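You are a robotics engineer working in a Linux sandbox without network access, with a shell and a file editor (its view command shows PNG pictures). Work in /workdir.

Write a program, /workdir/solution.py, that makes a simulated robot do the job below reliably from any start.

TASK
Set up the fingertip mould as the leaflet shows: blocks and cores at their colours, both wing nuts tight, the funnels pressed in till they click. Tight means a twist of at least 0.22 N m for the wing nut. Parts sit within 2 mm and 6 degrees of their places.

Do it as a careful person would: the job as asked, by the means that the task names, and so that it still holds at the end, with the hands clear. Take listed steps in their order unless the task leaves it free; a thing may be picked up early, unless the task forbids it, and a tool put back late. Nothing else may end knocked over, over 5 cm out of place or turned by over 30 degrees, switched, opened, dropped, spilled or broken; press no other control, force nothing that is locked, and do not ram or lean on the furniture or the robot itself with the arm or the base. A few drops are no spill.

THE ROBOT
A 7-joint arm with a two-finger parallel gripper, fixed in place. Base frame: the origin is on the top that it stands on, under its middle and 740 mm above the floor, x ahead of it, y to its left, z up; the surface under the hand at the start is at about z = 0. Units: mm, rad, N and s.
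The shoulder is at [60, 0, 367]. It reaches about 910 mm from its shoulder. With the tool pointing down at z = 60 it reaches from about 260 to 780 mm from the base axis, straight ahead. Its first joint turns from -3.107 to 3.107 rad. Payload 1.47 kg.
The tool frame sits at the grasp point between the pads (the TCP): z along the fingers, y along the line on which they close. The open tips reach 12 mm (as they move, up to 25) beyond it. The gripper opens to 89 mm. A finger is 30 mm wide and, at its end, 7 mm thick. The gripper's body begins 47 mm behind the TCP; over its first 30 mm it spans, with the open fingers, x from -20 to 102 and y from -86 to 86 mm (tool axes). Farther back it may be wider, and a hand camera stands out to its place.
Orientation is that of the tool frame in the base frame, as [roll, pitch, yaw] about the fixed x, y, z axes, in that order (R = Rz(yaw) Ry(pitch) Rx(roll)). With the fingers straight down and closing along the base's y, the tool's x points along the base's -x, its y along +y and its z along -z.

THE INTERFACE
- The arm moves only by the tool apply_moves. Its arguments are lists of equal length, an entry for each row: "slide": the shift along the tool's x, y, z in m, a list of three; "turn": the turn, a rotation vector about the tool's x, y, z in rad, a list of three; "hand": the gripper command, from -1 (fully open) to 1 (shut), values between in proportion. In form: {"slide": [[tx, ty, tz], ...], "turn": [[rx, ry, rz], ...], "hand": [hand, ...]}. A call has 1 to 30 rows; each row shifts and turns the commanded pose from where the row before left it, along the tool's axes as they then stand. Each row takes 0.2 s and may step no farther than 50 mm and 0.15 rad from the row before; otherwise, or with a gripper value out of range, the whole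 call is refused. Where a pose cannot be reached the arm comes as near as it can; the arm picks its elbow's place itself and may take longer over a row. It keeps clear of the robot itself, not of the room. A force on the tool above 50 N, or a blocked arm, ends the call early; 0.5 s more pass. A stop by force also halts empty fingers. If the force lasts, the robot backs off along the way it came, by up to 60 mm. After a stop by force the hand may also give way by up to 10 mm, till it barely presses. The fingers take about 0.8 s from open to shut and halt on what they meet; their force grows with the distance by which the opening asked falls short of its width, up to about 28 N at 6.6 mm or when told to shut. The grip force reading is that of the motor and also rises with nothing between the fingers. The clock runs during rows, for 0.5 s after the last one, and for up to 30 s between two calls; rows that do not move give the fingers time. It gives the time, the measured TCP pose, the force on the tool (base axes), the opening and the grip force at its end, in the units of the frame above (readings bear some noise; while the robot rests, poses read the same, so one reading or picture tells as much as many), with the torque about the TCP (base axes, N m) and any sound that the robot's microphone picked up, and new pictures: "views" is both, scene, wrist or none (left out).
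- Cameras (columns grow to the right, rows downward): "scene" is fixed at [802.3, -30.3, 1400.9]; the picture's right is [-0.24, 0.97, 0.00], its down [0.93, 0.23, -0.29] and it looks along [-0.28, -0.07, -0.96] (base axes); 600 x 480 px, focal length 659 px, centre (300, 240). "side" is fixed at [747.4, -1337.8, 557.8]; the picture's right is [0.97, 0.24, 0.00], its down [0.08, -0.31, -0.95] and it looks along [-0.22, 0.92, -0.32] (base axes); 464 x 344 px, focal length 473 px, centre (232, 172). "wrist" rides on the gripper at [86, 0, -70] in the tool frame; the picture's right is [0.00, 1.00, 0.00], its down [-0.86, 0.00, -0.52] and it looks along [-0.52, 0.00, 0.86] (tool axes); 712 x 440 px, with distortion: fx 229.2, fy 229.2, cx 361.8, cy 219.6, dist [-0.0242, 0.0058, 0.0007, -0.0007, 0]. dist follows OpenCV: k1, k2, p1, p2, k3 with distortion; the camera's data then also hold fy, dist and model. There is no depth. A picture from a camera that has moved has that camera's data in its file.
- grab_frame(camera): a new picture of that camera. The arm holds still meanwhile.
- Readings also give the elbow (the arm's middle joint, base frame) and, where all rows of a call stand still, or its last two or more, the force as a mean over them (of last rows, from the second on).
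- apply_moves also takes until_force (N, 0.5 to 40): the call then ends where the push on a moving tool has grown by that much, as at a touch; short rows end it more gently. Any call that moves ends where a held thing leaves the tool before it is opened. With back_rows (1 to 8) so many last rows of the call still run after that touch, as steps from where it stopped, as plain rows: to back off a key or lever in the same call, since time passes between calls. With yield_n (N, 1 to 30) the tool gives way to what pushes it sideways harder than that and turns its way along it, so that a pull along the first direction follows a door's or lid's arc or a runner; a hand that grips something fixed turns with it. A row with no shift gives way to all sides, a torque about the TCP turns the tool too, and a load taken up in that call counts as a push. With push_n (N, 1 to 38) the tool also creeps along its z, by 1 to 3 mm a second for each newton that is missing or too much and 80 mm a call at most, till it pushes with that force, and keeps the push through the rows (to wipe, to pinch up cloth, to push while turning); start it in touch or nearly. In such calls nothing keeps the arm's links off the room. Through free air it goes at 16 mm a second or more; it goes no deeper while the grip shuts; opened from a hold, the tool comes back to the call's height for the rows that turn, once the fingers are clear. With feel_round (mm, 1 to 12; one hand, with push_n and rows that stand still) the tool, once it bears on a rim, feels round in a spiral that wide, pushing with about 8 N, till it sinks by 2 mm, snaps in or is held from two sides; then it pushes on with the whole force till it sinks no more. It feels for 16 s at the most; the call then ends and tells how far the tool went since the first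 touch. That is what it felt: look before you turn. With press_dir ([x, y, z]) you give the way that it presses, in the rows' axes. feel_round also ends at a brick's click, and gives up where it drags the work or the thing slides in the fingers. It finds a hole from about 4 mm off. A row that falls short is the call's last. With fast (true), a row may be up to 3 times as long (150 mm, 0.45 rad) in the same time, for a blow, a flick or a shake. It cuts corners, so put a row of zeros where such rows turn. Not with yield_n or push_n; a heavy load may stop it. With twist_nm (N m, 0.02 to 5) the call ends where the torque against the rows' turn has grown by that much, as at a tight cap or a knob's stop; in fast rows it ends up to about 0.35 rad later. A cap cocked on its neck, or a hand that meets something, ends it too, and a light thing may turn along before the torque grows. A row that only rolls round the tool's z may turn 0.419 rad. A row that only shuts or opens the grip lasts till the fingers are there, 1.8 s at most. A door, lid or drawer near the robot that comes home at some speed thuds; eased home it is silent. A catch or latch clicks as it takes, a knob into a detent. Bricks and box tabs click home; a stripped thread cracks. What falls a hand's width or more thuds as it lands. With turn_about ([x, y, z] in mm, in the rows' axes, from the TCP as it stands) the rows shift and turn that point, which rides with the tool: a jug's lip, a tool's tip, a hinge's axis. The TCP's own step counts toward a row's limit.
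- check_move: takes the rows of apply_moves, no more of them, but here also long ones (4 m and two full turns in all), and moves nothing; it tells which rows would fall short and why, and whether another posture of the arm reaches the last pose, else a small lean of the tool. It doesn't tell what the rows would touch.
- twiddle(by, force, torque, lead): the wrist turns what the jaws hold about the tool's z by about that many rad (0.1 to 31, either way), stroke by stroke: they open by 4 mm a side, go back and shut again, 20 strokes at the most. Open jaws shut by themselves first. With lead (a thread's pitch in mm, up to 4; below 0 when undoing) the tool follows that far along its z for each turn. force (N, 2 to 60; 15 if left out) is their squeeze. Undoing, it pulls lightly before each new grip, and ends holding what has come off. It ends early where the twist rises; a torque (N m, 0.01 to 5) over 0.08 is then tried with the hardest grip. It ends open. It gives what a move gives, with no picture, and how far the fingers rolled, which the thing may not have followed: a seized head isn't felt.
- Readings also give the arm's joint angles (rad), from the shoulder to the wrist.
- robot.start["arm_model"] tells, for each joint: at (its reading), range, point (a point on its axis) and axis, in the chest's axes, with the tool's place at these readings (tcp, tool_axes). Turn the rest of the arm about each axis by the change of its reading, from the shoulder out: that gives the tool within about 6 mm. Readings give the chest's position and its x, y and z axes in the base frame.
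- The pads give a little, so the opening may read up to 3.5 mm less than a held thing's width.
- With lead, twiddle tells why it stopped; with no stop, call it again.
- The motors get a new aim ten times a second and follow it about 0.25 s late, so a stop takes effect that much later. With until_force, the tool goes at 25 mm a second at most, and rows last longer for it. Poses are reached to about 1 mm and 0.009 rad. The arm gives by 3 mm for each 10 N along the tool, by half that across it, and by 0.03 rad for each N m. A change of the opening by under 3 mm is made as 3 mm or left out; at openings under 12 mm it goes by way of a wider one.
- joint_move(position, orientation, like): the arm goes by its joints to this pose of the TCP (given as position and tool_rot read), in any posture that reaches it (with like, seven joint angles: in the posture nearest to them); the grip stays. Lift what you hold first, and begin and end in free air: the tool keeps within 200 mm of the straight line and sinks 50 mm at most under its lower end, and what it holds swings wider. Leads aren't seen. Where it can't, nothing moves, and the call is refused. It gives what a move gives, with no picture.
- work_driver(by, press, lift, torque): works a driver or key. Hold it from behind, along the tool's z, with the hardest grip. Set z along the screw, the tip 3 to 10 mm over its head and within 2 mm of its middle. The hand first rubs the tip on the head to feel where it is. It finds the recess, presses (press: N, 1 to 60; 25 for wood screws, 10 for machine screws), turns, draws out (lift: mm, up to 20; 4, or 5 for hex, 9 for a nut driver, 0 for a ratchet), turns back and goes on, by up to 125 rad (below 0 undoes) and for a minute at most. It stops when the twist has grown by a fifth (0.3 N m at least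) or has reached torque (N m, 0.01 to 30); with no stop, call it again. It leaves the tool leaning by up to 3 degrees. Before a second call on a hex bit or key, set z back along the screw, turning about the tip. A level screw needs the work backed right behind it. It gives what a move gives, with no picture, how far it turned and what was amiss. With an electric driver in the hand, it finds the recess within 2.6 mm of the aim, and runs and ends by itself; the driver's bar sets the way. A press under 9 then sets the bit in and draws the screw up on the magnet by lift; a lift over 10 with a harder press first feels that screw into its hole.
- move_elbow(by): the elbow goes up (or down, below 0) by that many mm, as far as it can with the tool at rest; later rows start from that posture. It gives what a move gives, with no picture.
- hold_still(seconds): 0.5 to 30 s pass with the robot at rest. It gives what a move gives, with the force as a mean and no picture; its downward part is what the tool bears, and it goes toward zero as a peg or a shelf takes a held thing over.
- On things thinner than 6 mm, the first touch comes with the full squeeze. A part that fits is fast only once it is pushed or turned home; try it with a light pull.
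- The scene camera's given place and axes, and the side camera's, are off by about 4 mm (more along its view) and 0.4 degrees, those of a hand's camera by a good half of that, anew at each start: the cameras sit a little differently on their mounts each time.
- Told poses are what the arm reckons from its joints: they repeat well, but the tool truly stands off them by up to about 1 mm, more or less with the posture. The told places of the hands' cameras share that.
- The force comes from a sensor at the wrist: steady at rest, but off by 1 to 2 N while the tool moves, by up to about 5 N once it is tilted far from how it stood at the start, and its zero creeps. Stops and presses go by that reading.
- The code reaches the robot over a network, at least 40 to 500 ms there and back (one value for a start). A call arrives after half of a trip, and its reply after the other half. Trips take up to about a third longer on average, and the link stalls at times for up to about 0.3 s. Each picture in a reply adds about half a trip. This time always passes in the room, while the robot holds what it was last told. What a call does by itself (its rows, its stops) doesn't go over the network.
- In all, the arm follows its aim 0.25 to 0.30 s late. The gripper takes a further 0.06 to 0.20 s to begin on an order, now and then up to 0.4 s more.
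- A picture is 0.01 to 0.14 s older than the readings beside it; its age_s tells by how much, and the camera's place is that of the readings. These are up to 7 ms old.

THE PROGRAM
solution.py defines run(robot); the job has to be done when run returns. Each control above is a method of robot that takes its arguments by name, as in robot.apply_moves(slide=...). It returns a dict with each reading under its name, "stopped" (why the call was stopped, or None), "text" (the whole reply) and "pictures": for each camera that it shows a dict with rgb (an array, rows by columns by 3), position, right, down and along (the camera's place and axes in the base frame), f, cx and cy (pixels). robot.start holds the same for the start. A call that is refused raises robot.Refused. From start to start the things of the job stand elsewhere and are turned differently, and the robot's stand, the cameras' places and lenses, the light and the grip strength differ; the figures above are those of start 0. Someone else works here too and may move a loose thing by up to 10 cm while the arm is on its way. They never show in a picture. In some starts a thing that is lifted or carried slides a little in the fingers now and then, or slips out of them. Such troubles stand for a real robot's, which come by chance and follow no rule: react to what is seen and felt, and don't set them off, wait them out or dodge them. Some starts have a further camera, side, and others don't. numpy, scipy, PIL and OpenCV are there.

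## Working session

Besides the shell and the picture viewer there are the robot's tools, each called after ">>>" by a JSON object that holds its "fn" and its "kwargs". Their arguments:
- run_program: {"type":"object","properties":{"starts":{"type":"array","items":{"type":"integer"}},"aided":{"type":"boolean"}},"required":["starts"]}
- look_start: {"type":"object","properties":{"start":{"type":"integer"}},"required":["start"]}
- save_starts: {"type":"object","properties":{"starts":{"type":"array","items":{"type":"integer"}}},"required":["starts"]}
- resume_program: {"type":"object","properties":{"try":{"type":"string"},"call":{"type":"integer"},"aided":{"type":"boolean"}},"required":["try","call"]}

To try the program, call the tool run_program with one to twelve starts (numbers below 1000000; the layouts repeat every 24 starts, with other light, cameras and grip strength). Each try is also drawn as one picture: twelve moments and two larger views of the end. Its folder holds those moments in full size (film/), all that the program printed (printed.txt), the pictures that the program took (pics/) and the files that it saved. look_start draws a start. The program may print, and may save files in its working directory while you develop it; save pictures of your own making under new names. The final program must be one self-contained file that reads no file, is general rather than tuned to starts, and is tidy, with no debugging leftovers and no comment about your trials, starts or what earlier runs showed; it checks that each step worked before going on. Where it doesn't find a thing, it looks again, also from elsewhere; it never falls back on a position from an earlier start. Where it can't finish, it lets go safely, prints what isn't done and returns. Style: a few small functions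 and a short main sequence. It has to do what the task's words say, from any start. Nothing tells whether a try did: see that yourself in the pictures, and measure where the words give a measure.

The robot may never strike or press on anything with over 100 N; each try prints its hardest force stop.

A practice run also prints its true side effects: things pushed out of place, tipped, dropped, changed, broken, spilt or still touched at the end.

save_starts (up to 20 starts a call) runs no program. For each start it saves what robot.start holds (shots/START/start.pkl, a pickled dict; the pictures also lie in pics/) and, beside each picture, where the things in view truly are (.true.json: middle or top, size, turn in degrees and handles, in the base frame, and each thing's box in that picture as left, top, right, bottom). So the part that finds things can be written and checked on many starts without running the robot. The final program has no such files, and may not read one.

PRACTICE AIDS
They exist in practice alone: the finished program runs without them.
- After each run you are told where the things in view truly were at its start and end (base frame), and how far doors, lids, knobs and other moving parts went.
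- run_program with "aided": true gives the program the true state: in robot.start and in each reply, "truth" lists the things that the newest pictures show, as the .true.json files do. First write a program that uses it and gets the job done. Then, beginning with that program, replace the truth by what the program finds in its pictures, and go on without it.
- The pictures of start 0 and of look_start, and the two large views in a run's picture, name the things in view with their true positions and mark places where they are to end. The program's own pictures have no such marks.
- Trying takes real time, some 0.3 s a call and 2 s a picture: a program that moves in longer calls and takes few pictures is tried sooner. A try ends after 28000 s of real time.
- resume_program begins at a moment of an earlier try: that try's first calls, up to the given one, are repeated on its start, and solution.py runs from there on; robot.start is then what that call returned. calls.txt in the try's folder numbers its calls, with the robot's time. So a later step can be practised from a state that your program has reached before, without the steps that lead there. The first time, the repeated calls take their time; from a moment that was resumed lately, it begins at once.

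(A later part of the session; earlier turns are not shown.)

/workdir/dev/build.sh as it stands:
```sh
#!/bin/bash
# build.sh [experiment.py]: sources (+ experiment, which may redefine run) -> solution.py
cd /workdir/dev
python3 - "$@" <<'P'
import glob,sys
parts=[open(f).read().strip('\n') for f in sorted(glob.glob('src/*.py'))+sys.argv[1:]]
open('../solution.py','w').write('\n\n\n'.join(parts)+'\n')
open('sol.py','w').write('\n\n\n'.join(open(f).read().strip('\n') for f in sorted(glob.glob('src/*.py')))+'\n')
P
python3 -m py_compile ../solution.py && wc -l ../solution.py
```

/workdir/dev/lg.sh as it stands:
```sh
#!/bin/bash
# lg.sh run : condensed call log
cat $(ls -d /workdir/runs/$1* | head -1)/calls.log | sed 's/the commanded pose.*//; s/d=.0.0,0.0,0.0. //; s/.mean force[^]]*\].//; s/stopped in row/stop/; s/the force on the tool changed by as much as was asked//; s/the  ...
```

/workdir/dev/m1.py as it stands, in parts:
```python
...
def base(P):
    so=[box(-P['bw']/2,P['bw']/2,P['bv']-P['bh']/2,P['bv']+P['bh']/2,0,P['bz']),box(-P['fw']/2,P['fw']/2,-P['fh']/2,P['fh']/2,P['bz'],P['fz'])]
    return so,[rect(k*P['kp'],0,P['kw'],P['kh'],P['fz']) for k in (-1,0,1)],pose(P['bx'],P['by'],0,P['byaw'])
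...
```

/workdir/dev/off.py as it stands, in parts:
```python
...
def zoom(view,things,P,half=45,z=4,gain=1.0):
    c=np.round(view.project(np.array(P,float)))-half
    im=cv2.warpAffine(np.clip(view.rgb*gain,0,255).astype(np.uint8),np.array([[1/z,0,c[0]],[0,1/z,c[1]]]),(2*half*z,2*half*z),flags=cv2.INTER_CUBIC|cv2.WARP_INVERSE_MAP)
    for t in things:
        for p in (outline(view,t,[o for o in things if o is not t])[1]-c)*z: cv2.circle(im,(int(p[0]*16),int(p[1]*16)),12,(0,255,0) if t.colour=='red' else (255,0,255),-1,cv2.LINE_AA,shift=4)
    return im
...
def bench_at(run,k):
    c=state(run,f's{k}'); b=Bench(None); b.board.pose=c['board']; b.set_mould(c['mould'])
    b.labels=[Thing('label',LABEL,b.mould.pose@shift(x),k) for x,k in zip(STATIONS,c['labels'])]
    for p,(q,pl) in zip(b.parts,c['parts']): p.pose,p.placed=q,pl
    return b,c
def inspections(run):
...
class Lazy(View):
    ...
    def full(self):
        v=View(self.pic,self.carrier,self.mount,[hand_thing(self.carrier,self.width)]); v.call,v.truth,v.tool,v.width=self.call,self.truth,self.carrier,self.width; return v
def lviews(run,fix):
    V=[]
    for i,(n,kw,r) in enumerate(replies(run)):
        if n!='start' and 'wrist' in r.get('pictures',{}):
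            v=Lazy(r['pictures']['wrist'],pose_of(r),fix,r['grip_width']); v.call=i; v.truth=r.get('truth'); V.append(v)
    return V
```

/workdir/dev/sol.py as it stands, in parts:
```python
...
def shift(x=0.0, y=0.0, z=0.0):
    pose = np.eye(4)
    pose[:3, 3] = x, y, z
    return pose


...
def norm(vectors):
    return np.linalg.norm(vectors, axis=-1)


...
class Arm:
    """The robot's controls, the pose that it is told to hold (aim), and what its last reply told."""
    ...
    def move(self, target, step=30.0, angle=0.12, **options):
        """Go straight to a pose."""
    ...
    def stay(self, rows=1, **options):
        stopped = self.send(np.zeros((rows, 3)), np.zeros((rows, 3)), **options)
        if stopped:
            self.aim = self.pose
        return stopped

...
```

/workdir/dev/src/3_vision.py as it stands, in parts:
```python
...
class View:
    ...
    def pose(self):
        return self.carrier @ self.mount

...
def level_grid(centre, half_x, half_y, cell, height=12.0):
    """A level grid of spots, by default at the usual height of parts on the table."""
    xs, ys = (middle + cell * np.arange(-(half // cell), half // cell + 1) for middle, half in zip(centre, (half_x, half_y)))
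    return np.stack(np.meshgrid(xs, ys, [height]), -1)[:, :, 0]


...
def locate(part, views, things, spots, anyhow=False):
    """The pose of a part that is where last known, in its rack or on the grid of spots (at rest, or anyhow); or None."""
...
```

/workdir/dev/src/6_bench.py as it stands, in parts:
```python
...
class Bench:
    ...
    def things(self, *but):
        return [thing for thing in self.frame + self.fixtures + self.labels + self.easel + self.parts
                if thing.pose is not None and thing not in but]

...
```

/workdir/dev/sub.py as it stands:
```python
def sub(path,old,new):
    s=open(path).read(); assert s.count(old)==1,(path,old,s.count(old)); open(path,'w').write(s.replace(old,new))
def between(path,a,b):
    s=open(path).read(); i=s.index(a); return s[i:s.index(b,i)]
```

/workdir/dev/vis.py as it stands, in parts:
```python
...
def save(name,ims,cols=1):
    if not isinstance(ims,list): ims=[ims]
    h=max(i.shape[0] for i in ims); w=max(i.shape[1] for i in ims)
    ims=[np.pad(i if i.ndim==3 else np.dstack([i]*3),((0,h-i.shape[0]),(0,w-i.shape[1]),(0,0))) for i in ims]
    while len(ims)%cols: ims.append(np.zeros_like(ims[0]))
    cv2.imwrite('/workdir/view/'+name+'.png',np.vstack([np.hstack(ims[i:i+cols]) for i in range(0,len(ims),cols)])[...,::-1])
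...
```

View /workdir/view/a.png

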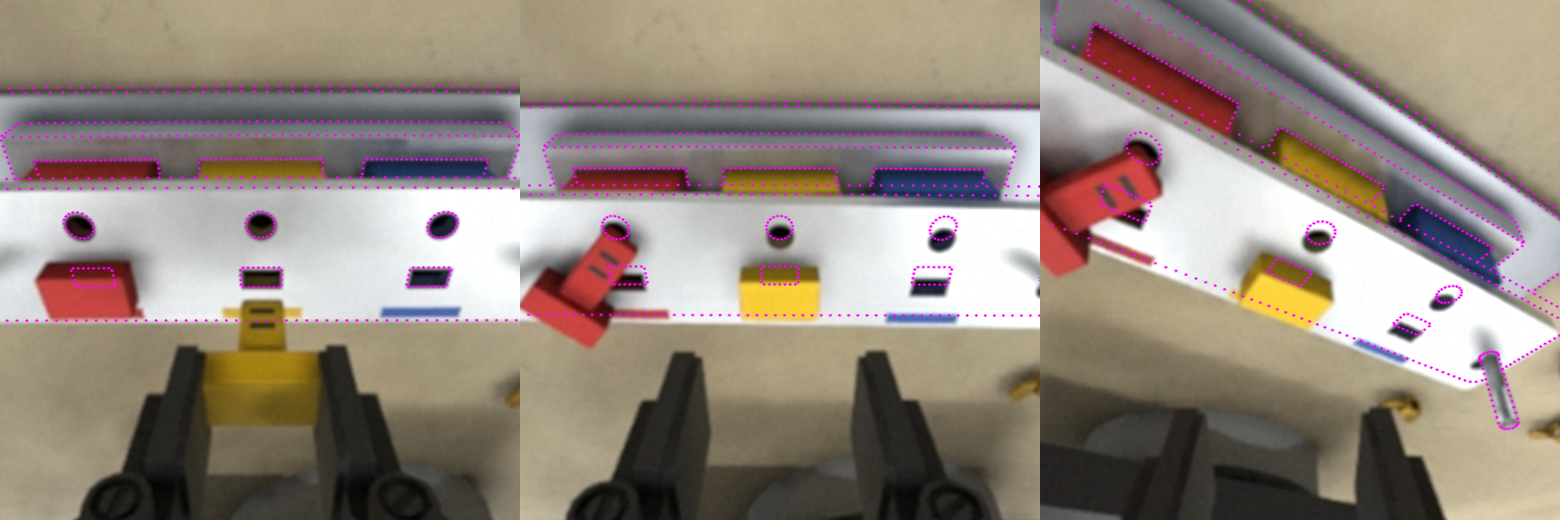

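```bash
cd /workdir/dev
grep -n "^17[4-7]" ../runs/033_start20/calls.txt | cut -c1-260; cat > e7.py <<'E'
def run(robot):
    r=robot.start
    def show(tag,r):
        print(tag,r['clock'],r['position'],r['force'],r['wrist_torque'],r['stopped'] and r['stopped'][:40],[(t['centre'],t.get('tilt')) for t in r.get('truth',[]) if t['name'] in('core plate','finger core') and t['centre'][2]>40])
    z=[[0,0,0]]
    show('wait',robot.apply_moves(slide=z*10,turn=z*10,hand=[1]*10,views='wrist'))
    for k in range(8):
        show(k,robot.apply_moves(slide=[[0.00008,0,0.0006]],turn=z,hand=[1],views='wrist'))
E
./build.sh e7.py
```

```text
174:174 391.9 s apply_moves
175:175 393.5 s apply_moves
176:176 395.1 s apply_moves
177:177 396.2 s apply_moves
1679 ../solution.py
```

>>> {"fn": "resume_program", "kwargs": {"try": "033_start20", "call": 175, "aided": true}}

```text
start 20: the program ran to its end; ended at 405 s after 9 calls; force stops 0; side effects: ft core yellow is still touched; picture: runs/034_start20/film.png
truly, at the start (base frame, mm): cavity block middle [162.0, 274.0, 18.0], turned -96.0 degrees; finger core middle [231.0, 209.0, 21.0], turned 60.0 degrees; cavity block middle [247.0, 461.0, 18.0], turned -84.0 degrees; finger core middle [490.0, 357.0, 21.0], turned -19.0 degrees; cavity block middle [159.0, 136.0, 18.0], turned 13.0 degrees; finger core middle [368.0, 365.0, 7.0], turned -93.0 degrees; core plate middle [425.0, 280.0, 16.0], turned -90.0 degrees; keeper bar middle [425.0, -120.0, 17.0], turned -90.0 degrees; wing nut middle [188.0, -86.0, 9.0], turned -98.0 degrees; wing nut middle [224.0, -219.0, 9.0], turned 168.0 degrees; pouring funnel middle [370.0, -116.0, 11.0], turned -10.0 degrees; pouring funnel middle [304.0, -156.0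, 19.0], turned 174.0 degrees; pouring funnel middle [361.0, -326.0, 11.0], turned -116.0 degrees; leaflet middle [576.0, 81.0, 133.0], turned -91.0 degrees
truly, at the end (base frame, mm): cavity block middle [310.0, 140.0, 26.0], turned -90.0 degrees; finger core middle [302.0, 140.0, 43.0], turned 90.0 degrees; cavity block middle [310.0, 80.0, 26.0], turned 90.0 degrees; finger core middle [302.0, 79.0, 43.0], turned -90.0 degrees; cavity block middle [310.0, 20.0, 26.0], turned 90.0 degrees; finger core middle [368.0, 365.0, 7.0], turned -93.0 degrees; core plate middle [309.0, 80.0, 48.0], turned -90.0 degrees; keeper bar middle [425.0, -120.0, 17.0], turned -90.0 degrees; wing nut middle [188.0, -86.0, 9.0], turned -98.0 degrees; wing nut middle [224.0, -219.0, 9.0], turned 168.0 degrees; pouring funnel middle [370.0, -116.0, 11.0], turned -10.0 degrees; pouring funnel middle [304.0, -156.0, 19.0], turned 174.0 degrees; pouring funnel middle [361.0, -326.0, 11.0], turned -116.0 degrees; leaflet middle [576.0, 81.0, 133.0], turned -91.0 degrees
wait 396.3 [302.9, 79.2, 83.8] [0.4, -0.1, 0.5] [0.02, 0.04, 0.01] None [([302.0, 140.0, 43.0], 0), ([302.0, 79.0, 47.0], 0), ([310.0, 80.0, 48.0], 0)]
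0 397.3 [302.9, 79.2, 83.8] [0.4, -0.2, 0.5] [0.03, 0.04, 0.01] None [([302.0, 140.0, 43.0], 0), ([302.0, 79.0, 47.0], 0), ([310.0, 80.0, 48.0], 0)]
1 398.4 [302.9, 79.2, 82.7] [0.4, -0.3, 0.4] [0.05, 0.05, 0.0] None [([302.0, 140.0, 43.0], 0), ([302.0, 79.0, 46.0], 0), ([310.0, 80.0, 48.0], 0)]
2 399.5 [303.1, 79.2, 81.6] [0.6, -0.2, 0.5] [0.04, 0.06, 0.0] None [([302.0, 140.0, 43.0], 0), ([302.0, 79.0, 45.0], 0), ([310.0, 80.0, 48.0], 0)]
3 400.5 [303.1, 79.2, 81.7] [0.5, -0.3, 0.5] [0.03, 0.06, 0.0] None [([302.0, 140.0, 43.0], 0), ([302.0, 79.0, 45.0], 0), ([310.0, 80.0, 48.0], 0)]
4 401.6 [302.9, 79.1, 80.8] [0.5, -0.3, 0.5] [0.06, 0.05, 0.0] None [([302.0, 140.0, 43.0], 0), ([302.0, 79.0, 44.0], 0), ([309.0, 80.0, 48.0], 0)]
5 402.7 [302.9, 79.1, 80.9] [0.4, -0.3, 0.6] [0.05, 0.04, 0.01] None [([302.0, 140.0, 43.0], 0), ([302.0, 79.0, 44.0], 0), ([309.0, 80.0, 48.0], 0)]
6 403.8 [303.2, 79.1, 79.9] [0.3, -0.3, 0.4] [0.05, 0.01, 0.01] None [([302.0, 140.0, 43.0], 0), ([302.0, 79.0, 43.0], 0), ([309.0, 80.0, 48.0], 0)]
7 404.8 [303.1, 79.1, 79.9] [0.3, -0.2, 0.8] [0.05, 0.0, 0.01] None [([302.0, 140.0, 43.0], 0), ([302.0, 79.0, 43.0], 0), ([309.0, 80.0, 48.0], 0)]
```

```bash
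cd /workdir/dev
cat > e8.py <<'E'
def run(robot):
    arm=Arm(robot); arm.hand=1.0; base=shift(303.1,79.6,80.0); base[:3,:3]=arm.pose[:3,:3]
    rng=np.random.default_rng(1); odd=0
    def state():
        arm.stay(views='wrist'); return [(t['centre'],t.get('tilt')) for t in arm.reply['truth'] if t['name'] in('core plate','finger core') and t['centre'][2]>40]
    for k in range(150):
        d=rng.normal(0,0.6,2)
        for z,step,f in ((22,6,12),(4,6,12),(0.3,1.5,8)):
            t=shift(*d,z)@base; s=arm.move(t,step=step,until_force=f)
            e=arm.pose[:3,3]-t[:3,3]
            if s or norm(e)>1.8: odd+=1; print(k,z,d.round(1),e.round(1),arm.force,s and s[:45])
        if k%15==14:
            st=state(); print(k,st)
            if any(c[2]>49 for c,_ in st): break
        if odd>12: break
E
./build.sh e8.py
```

```text
1686 ../solution.py
```

>>> {"fn": "resume_program", "kwargs": {"try": "033_start20", "call": 175, "aided": true}}

```text
start 20: the program crashed; ended at 394 s after 0 calls; force stops 0; side effects: ft core yellow is still touched; picture: runs/035_start20/film.png
truly, at the start (base frame, mm): cavity block middle [162.0, 274.0, 18.0], turned -96.0 degrees; finger core middle [231.0, 209.0, 21.0], turned 60.0 degrees; cavity block middle [247.0, 461.0, 18.0], turned -84.0 degrees; finger core middle [490.0, 357.0, 21.0], turned -19.0 degrees; cavity block middle [159.0, 136.0, 18.0], turned 13.0 degrees; finger core middle [368.0, 365.0, 7.0], turned -93.0 degrees; core plate middle [425.0, 280.0, 16.0], turned -90.0 degrees; keeper bar middle [425.0, -120.0, 17.0], turned -90.0 degrees; wing nut middle [188.0, -86.0, 9.0], turned -98.0 degrees; wing nut middle [224.0, -219.0, 9.0], turned 168.0 degrees; pouring funnel middle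 [370.0, -116.0, 11.0], turned -10.0 degrees; pouring funnel middle [304.0, -156.0, 19.0], turned 174.0 degrees; pouring funnel middle [361.0, -326.0, 11.0], turned -116.0 degrees; leaflet middle [576.0, 81.0, 133.0], turned -91.0 degrees
truly, at the end (base frame, mm): cavity block middle [310.0, 140.0, 26.0], turned -90.0 degrees; finger core middle [302.0, 140.0, 43.0], turned 90.0 degrees; cavity block middle [310.0, 80.0, 26.0], turned 90.0 degrees; finger core middle [302.0, 79.0, 47.0], turned -90.0 degrees; cavity block middle [310.0, 20.0, 26.0], turned 90.0 degrees; finger core middle [368.0, 365.0, 7.0], turned -93.0 degrees; core plate middle [310.0, 80.0, 48.0], turned -90.0 degrees; keeper bar middle [425.0, -120.0, 17.0], turned -90.0 degrees; wing nut middle [188.0, -86.0, 9.0], turned -98.0 degrees; wing nut middle [224.0, -219.0, 9.0], turned 168.0 degrees; pouring funnel middle [370.0, -116.0, 11.0], turned -10.0 degrees; pouring funnel middle [304.0, -156.0, 19.0], turned 174.0 degrees; pouring funnel middle [361.0, -326.0, 11.0], turned -116.0 degrees; leaflet middle [576.0, 81.0, 133.0], turned -91.0 degrees
Traceback (most recent call last):
  File "solution.py", line 1673, in run
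    arm=Arm(robot); arm.hand=1.0; base=shift(303.1,79.6,80.0); base[:3,:3]=arm.pose[:3,:3]
  File "solution.py", line 821, in __init__
    self.mount = inverse(self.pose) @ camera_pose(robot.start["pictures"]["wrist"])
                                                  ~~~~~~~~~~~~~~~~~~~~~~~^^^^^^^^^
KeyError: 'wrist'
```

```bash
cd /workdir/dev; sed -i 's/^    arm=Arm(robot); arm.hand=1.0;/    robot.start["pictures"]=robot.grab_frame(camera="wrist")["pictures"]; arm=Arm(robot); arm.hand=1.0;/' e8.py; ./build.sh e8.py
```

```text
1686 ../solution.py
```

>>> {"fn": "resume_program", "kwargs": {"try": "033_start20", "call": 175, "aided": true}}

```text
start 20: the program ran to its end; ended at 504 s after 74 calls; force stops 0; side effects: ft core yellow is still touched; picture: runs/036_start20/film.png
truly, at the start (base frame, mm): cavity block middle [162.0, 274.0, 18.0], turned -96.0 degrees; finger core middle [231.0, 209.0, 21.0], turned 60.0 degrees; cavity block middle [247.0, 461.0, 18.0], turned -84.0 degrees; finger core middle [490.0, 357.0, 21.0], turned -19.0 degrees; cavity block middle [159.0, 136.0, 18.0], turned 13.0 degrees; finger core middle [368.0, 365.0, 7.0], turned -93.0 degrees; core plate middle [425.0, 280.0, 16.0], turned -90.0 degrees; keeper bar middle [425.0, -120.0, 17.0], turned -90.0 degrees; wing nut middle [188.0, -86.0, 9.0], turned -98.0 degrees; wing nut middle [224.0, -219.0, 9.0], turned 168.0 degrees; pouring funnel middle [370.0, -116.0, 11.0], turned -10.0 degrees; pouring funnel middle [304.0, -156.0, 19.0], turned 174.0 degrees; pouring funnel middle [361.0, -326.0, 11.0], turned -116.0 degrees; leaflet middle [576.0, 81.0, 133.0], turned -91.0 degrees
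truly, at the end (base frame, mm): cavity block middle [310.0, 140.0, 26.0], turned -90.0 degrees; finger core middle [303.0, 140.0, 43.0], turned 91.0 degrees; cavity block middle [310.0, 80.0, 26.0], turned 90.0 degrees; finger core middle [304.0, 80.0, 44.0], turned -90.0 degrees; cavity block middle [310.0, 20.0, 26.0], turned 90.0 degrees; finger core middle [368.0, 365.0, 7.0], turned -93.0 degrees; core plate middle [310.0, 80.0, 48.0], turned -90.0 degrees; keeper bar middle [425.0, -120.0, 17.0], turned -90.0 degrees; wing nut middle [188.0, -86.0, 9.0], turned -98.0 degrees; wing nut middle [224.0, -219.0, 9.0], turned 168.0 degrees; pouring funnel middle [370.0, -116.0, 11.0], turned -10.0 degrees; pouring funnel middle [304.0, -156.0, 19.0], turned 174.0 degrees; pouring funnel middle [361.0, -326.0, 11.0], turned -116.0 degrees; leaflet middle [576.0, 81.0, 133.0], turned -91.0 degrees
14 [([303.0, 141.0, 43.0], 0), ([304.0, 81.0, 44.0], 0), ([310.0, 80.0, 48.0], 0)]
16 4 [-0.2  1.2] [1.8 0.4 1. ] [-0.8 -3.9  2.2] None
17 22 [0.4 0.4] [1.6 1.1 0.9] [ 0.5 -0.7  0.5] None
18 22 [-0.3 -1. ] [1.8 0.9 0.2] [0.6 0.2 0.6] None
19 0.3 [0.1 0.1] [ 1.7  0.8 -0.1] [ 0.5 -0.4  0.5] None
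20 22 [-0.7 -0.4] [1.9 0.8 0.6] [1.  0.1 0.7] None
20 4 [-0.7 -0.4] [1.7 0.8 0. ] [ 0.5 -0.4  0.7] None
21 4 [-0.  -0.6] [ 1.7  1.2 -0.1] [ 0.5 -0.4  0.5] None
21 0.3 [-0.  -0.6] [1.8 0.7 0.1] [ 0.6 -0.4  0.5] None
22 22 [-0.1  0.1] [1.7 0.8 0.4] [ 0.4 -0.3  0.3] None
22 4 [-0.1  0.1] [1.8 1.  0.2] [ 0.2 -0.4  0.5] None
22 0.3 [-0.1  0.1] [1.7 1.  0.6] [ 0.5 -0.5  0.4] None
23 22 [ 0.  -0.3] [1.8 1.3 0.7] [ 0.4 -0.6  0.4] None
23 4 [ 0.  -0.3] [1.9 1.2 0.3] [ 0.5 -0.5  0.4] None
23 0.3 [ 0.  -0.3] [1.8 0.6 0.4] [ 0.  -0.4  0.5] None
```

```bash
cd /workdir/dev; python3 - <<'E'
from sub import *
sub('e8.py',"if s or norm(e)>1.8:","arm.aim=shift(*0.1*e)@arm.aim\n            if s or norm(e)>2.6:")
sub('e8.py',"if k%15==14:","if k%30==29:")
sub('e8.py',"range(150)","range(180)")
E
./build.sh e8.py
```

```text
1687 ../solution.py
```

>>> {"fn": "resume_program", "kwargs": {"try": "033_start20", "call": 175, "aided": true}}

```text
start 20: the program ran to its end; ended at 1214 s after 547 calls; force stops 2, the hardest at 50 N; side effects: ft core yellow is still touched; picture: runs/037_start20/film.png
truly, at the start (base frame, mm): cavity block middle [162.0, 274.0, 18.0], turned -96.0 degrees; finger core middle [231.0, 209.0, 21.0], turned 60.0 degrees; cavity block middle [247.0, 461.0, 18.0], turned -84.0 degrees; finger core middle [490.0, 357.0, 21.0], turned -19.0 degrees; cavity block middle [159.0, 136.0, 18.0], turned 13.0 degrees; finger core middle [368.0, 365.0, 7.0], turned -93.0 degrees; core plate middle [425.0, 280.0, 16.0], turned -90.0 degrees; keeper bar middle [425.0, -120.0, 17.0], turned -90.0 degrees; wing nut middle [188.0, -86.0, 9.0], turned -98.0 degrees; wing nut middle [224.0, -219.0, 9.0], turned 168.0 degrees; pouring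 funnel middle [370.0, -116.0, 11.0], turned -10.0 degrees; pouring funnel middle [304.0, -156.0, 19.0], turned 174.0 degrees; pouring funnel middle [361.0, -326.0, 11.0], turned -116.0 degrees; leaflet middle [576.0, 81.0, 133.0], turned -91.0 degrees
truly, at the end (base frame, mm): cavity block middle [310.0, 140.0, 26.0], turned -90.0 degrees; finger core middle [218.0, 123.0, 7.0], turned 115.0 degrees; cavity block middle [310.0, 80.0, 26.0], turned 90.0 degrees; finger core middle [303.0, 80.0, 45.0], turned -90.0 degrees; cavity block middle [310.0, 20.0, 26.0], turned 89.0 degrees; finger core middle [368.0, 365.0, 7.0], turned -93.0 degrees; core plate middle [310.0, 79.0, 48.0], turned -90.0 degrees; keeper bar middle [425.0, -120.0, 17.0], turned -90.0 degrees; wing nut middle [188.0, -86.0, 9.0], turned -98.0 degrees; wing nut middle [224.0, -219.0, 9.0], turned 168.0 degrees; pouring funnel middle [370.0, -116.0, 11.0], turned -10.0 degrees; pouring funnel middle [304.0, -156.0, 19.0], turned 174.0 degrees; pouring funnel middle [361.0, -326.0, 11.0], turned -116.0 degrees; leaflet middle [576.0, 81.0, 133.0], turned -91.0 degrees
12 4 [-1.6 -1.1] [3.3 1.7 5.2] [ 0.7 -1.8  2.4] stopped in row 4: the force on the tool passe
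12 0.3 [-1.6 -1.1] [2.9 1.  0.5] [4.6 2.3 2.8] None
18 4 [-0.3 -1. ] [2.1 0.9 1.7] [ 0.3 -0.8  0.7] stopped in row 3: the force on the tool passe
29 [([302.0, 140.0, 43.0], 0), ([302.0, 80.0, 44.0], 1), ([309.0, 80.0, 48.0], 0)]
51 0.3 [-0.1  0.4] [-2.4  0.7  0.3] [1.4 1.8 1.6] stopped in row 3: the force on the tool chang
52 22 [0.7 0.2] [-2.5  0.1 -0.7] [ 2.4  3.  -1.4] None
52 4 [0.7 0.2] [-2.9  0.2  0.5] [1.  3.1 1.8] None
54 0.3 [ 1.1 -0.1] [-3.1  0.3  0.2] [-2.7  5.1  5.3] None
55 0.3 [-0.4  0.1] [-1.3  0.2  0.7] [0.5 0.2 3. ] stopped in row 3: the force on the tool chang
56 22 [-0.1  0.5] [-0.6 -0.4 -7.1] [-0.8  0.3  4.7] stopped in row 4: the force on the tool chang
59 [([302.0, 80.0, 46.0], 2), ([309.0, 80.0, 48.0], 0)]
89 [([302.0, 81.0, 45.0], 0), ([309.0, 80.0, 48.0], 0)]
119 [([302.0, 79.0, 45.0], 0), ([310.0, 80.0, 48.0], 0)]
149 [([304.0, 80.0, 45.0], 0), ([311.0, 80.0, 48.0], 0)]
179 [([303.0, 80.0, 45.0], 0), ([310.0, 79.0, 48.0], 0)]
```

```bash
cd /workdir/dev; ./lg.sh 033_start9 | sed -n '/===== 10/,$p' | grep "#" | grep -v "fit load\|fit funnel" | cut -c1-110 | head -50
```

```text
  # ===== 10 put wing nut
  # locate wing nut (([ 277.21, -341.75,    8.3 ]), 90)
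  # plan wing nut 12 cost 4.8 w39.2 open55.2 rel49.2 lean -30,60 tcp[ 0.   22.26 17.8 ] 1.2s
  # fit wing nut 0.88 [-0.06  0.31  0.03] [ 0.05 -0.04 -0.68]
  # TROUBLE the part slipped out of the fingers
  # locate wing nut (([ 374.42, -263.97,    7.5 ]), 89)
  # locate wing nut (([ 374.52, -263.59,    8.14]), 91)
  # locate funnel (([ 408.62, -215.36,   11.38]), 81)
  # plan wing nut 12 None 0.1s
  # plan wing nut 288 None 0.3s
  # plan wing nut 96 cost 4.5 w21.8 open37.8 rel31.8 lean -11,8 tcp[ 6.7  20.23 10.9 ] 2.9s
  # fit wing nut 0.62 [-0.13 -0.34  0.01] [-0.04  0.21 -0.51]
  # locate wing nut (([196.9 , 401.89,   7.91]), 90)
  # plan wing nut 12 None 0.1s
  # plan wing nut 288 None 0.3s
  # plan wing nut 96 cost 3.7 w21.8 open37.8 rel31.8 lean 10,-8 tcp[ 6.7  20.23 10.9 ] 2.6s
  # fit wing nut 0.86 [-0.19 -0.11 -0.09] [-0.02 -0.12  0.13]
  # locate wing nut (([197.59, 401.92,   8.1 ]), 89)
  # plan wing nut 12 None 0.1s
  # plan wing nut 288 None 0.3s
  # plan wing nut 96 cost 4.2 w21.8 open37.8 rel31.8 lean -3,15 tcp[-0.38 21.77 10.9 ] 2.2s
  # fit wing nut 0.8 [-0.06  0.18 -0.02] [ 0.05 -0.12 -0.95]
  # locate wing nut (([203.87, 398.7 ,   7.69]), 90)
  # plan wing nut 12 None 0.1s
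  # plan wing nut 288 None 0.3s
  # plan wing nut 96 cost 3.7 w21.8 open37.8 rel31.8 lean 10,-8 tcp[-6.7  20.23 10.9 ] 1.9s
  # fit wing nut 0.84 [0.36 0.1  0.01] [ 0.01 -0.24 -0.53]
  # locate wing nut (([202.59, 399.2 ,   7.95]), 90)
  # plan wing nut 12 None 0.1s
  # plan wing nut 288 None 0.2s
  # plan wing nut 96 cost 3.7 w21.8 open37.8 rel31.8 lean -10,8 tcp[-6.7  20.23 10.9 ] 1.0s
  # fit wing nut 0.85 [ 0.41 -0.25 -0.01] [0.1  0.09 1.29]
  # locate wing nut (([203.23, 399.21,   7.83]), 89)
  # plan wing nut 12 None 0.1s
  # plan wing nut 288 None 0.2s
  # plan wing nut 96 cost 5.2 w21.8 open37.8 rel31.8 lean 17,0 tcp[-8.   21.43 10.9 ] 1.2s
  # fit wing nut 0.82 [ 0.04  0.2  -0.04] [ 0.03 -0.01 -0.74]
  # locate wing nut (([201.7 , 397.85,   7.92]), 91)
  # plan wing nut 12 None 0.1s
  # plan wing nut 288 None 0.3s
  # plan wing nut 96 cost 6.3 w21.8 open37.8 rel31.8 lean -10,8 tcp[-4.78 20.98 10.9 ] 2.1s
  # fit wing nut 0.82 [ 0.35 -0.07 -0.04] [-0.01  0.06  0.05]
  # locate wing nut (([202.52, 399.  ,   8.12]), 90)
  # plan wing nut 12 None 0.1s
  # plan wing nut 288 None 0.3s
  # plan wing nut 96 cost 6.6 w21.8 open37.8 rel31.8 lean 17,0 tcp[-6.   21.43 10.9 ] 1.5s
  # fit wing nut 0.83 [ 0.38  0.15 -0.09] [ 0.08  0.05 -0.09]
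  # locate wing nut (([201.97, 398.18,   7.82]), 91)
  # plan wing nut 12 None 0.1s
  # plan wing nut 288 None 0.3s
```

```bash
cd /workdir/dev
grep -c feel_round ../runs/033_start*/calls.log; cat > t9.py <<'E'
from off import *
run='033_start9'
b,c=bench_at(run,10); V=lviews(run,c['fix']); ims=[]
p=b.nuts[1]
for k,name,last,m in [i for i in inspections(run) if i[0]==10][2:8]:
    W=[v.full() for v in V if v.call<=last][-3:]
    p.pose=None; p.pose=locate(p,W,b.things(p),level_grid(m,100,100,4))
    print(last,p.middle,'roll',np.degrees(np.arcsin(p.pose[2,0])).round(1),'pitch',np.degrees(np.arcsin(p.pose[2,2])).round(1),[(t['centre'],t['tilt'],t['foot_top_z']) for t in W[0].truth if t['name']=='wing nut' and t['centre'][2]<20])
    if len(ims)<6: ims+=[zoom(v,[p],p.middle,32,4) for v in W]
vis.save('a',ims,6)
E
python3 t9.py
```

```text
../runs/033_start1/calls.log:3
../runs/033_start2/calls.log:3
../runs/033_start20/calls.log:11
../runs/033_start9/calls.log:0
352 [ 374.515 -263.591    8.136] roll 18.0 pitch -0.6 [([375.0, -264.0, 8.0], 90, [-6.0, 22.0])]
375 [196.891 401.914   7.773] roll 17.5 pitch -0.4 [([197.0, 402.0, 8.0], 90, [-6.0, 22.0])]
395 [197.575 401.923   8.088] roll 17.8 pitch 0.9 [([197.0, 402.0, 8.0], 90, [-6.0, 22.0])]
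415 [203.852 398.725   7.596] roll -17.4 pitch 0.2 [([204.0, 399.0, 8.0], 90, [-6.0, 22.0])]
435 [202.584 399.26    8.056] roll -17.8 pitch -0.4 [([203.0, 399.0, 8.0], 90, [-6.0, 22.0])]
455 [203.227 399.209   7.828] roll -17.4 pitch 0.8 [([203.0, 399.0, 8.0], 90, [-6.0, 22.0])]
```

View /workdir/view/a.png

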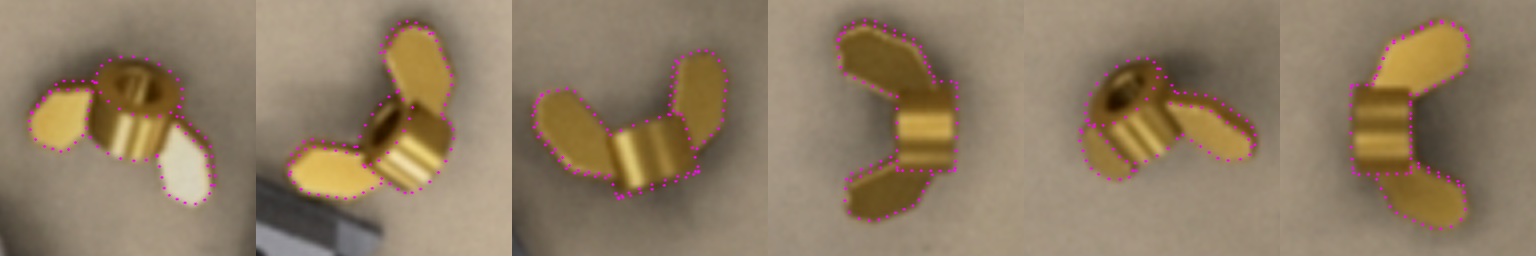

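```bash
cd /workdir/dev; wc -l src/*; cat build.sh
```

```text
  143 src/1_geometry.py
  143 src/2_shapes.py
  306 src/3_vision.py
  210 src/4_kinematics.py
  104 src/5_arm.py
  188 src/6_bench.py
  211 src/7_planning.py
  167 src/8_skills.py
  181 src/9_job.py
 1653 total
#!/bin/bash
# build.sh [experiment.py]: sources (+ experiment, which may redefine run) -> solution.py
cd /workdir/dev
python3 - "$@" <<'P'
import glob,sys
parts=[open(f).read().strip('\n') for f in sorted(glob.glob('src/*.py'))+sys.argv[1:]]
open('../solution.py','w').write('\n\n\n'.join(parts)+'\n')
open('sol.py','w').write('\n\n\n'.join(open(f).read().strip('\n') for f in sorted(glob.glob('src/*.py')))+'\n')
P
python3 -m py_compile ../solution.py && wc -l ../solution.py
```

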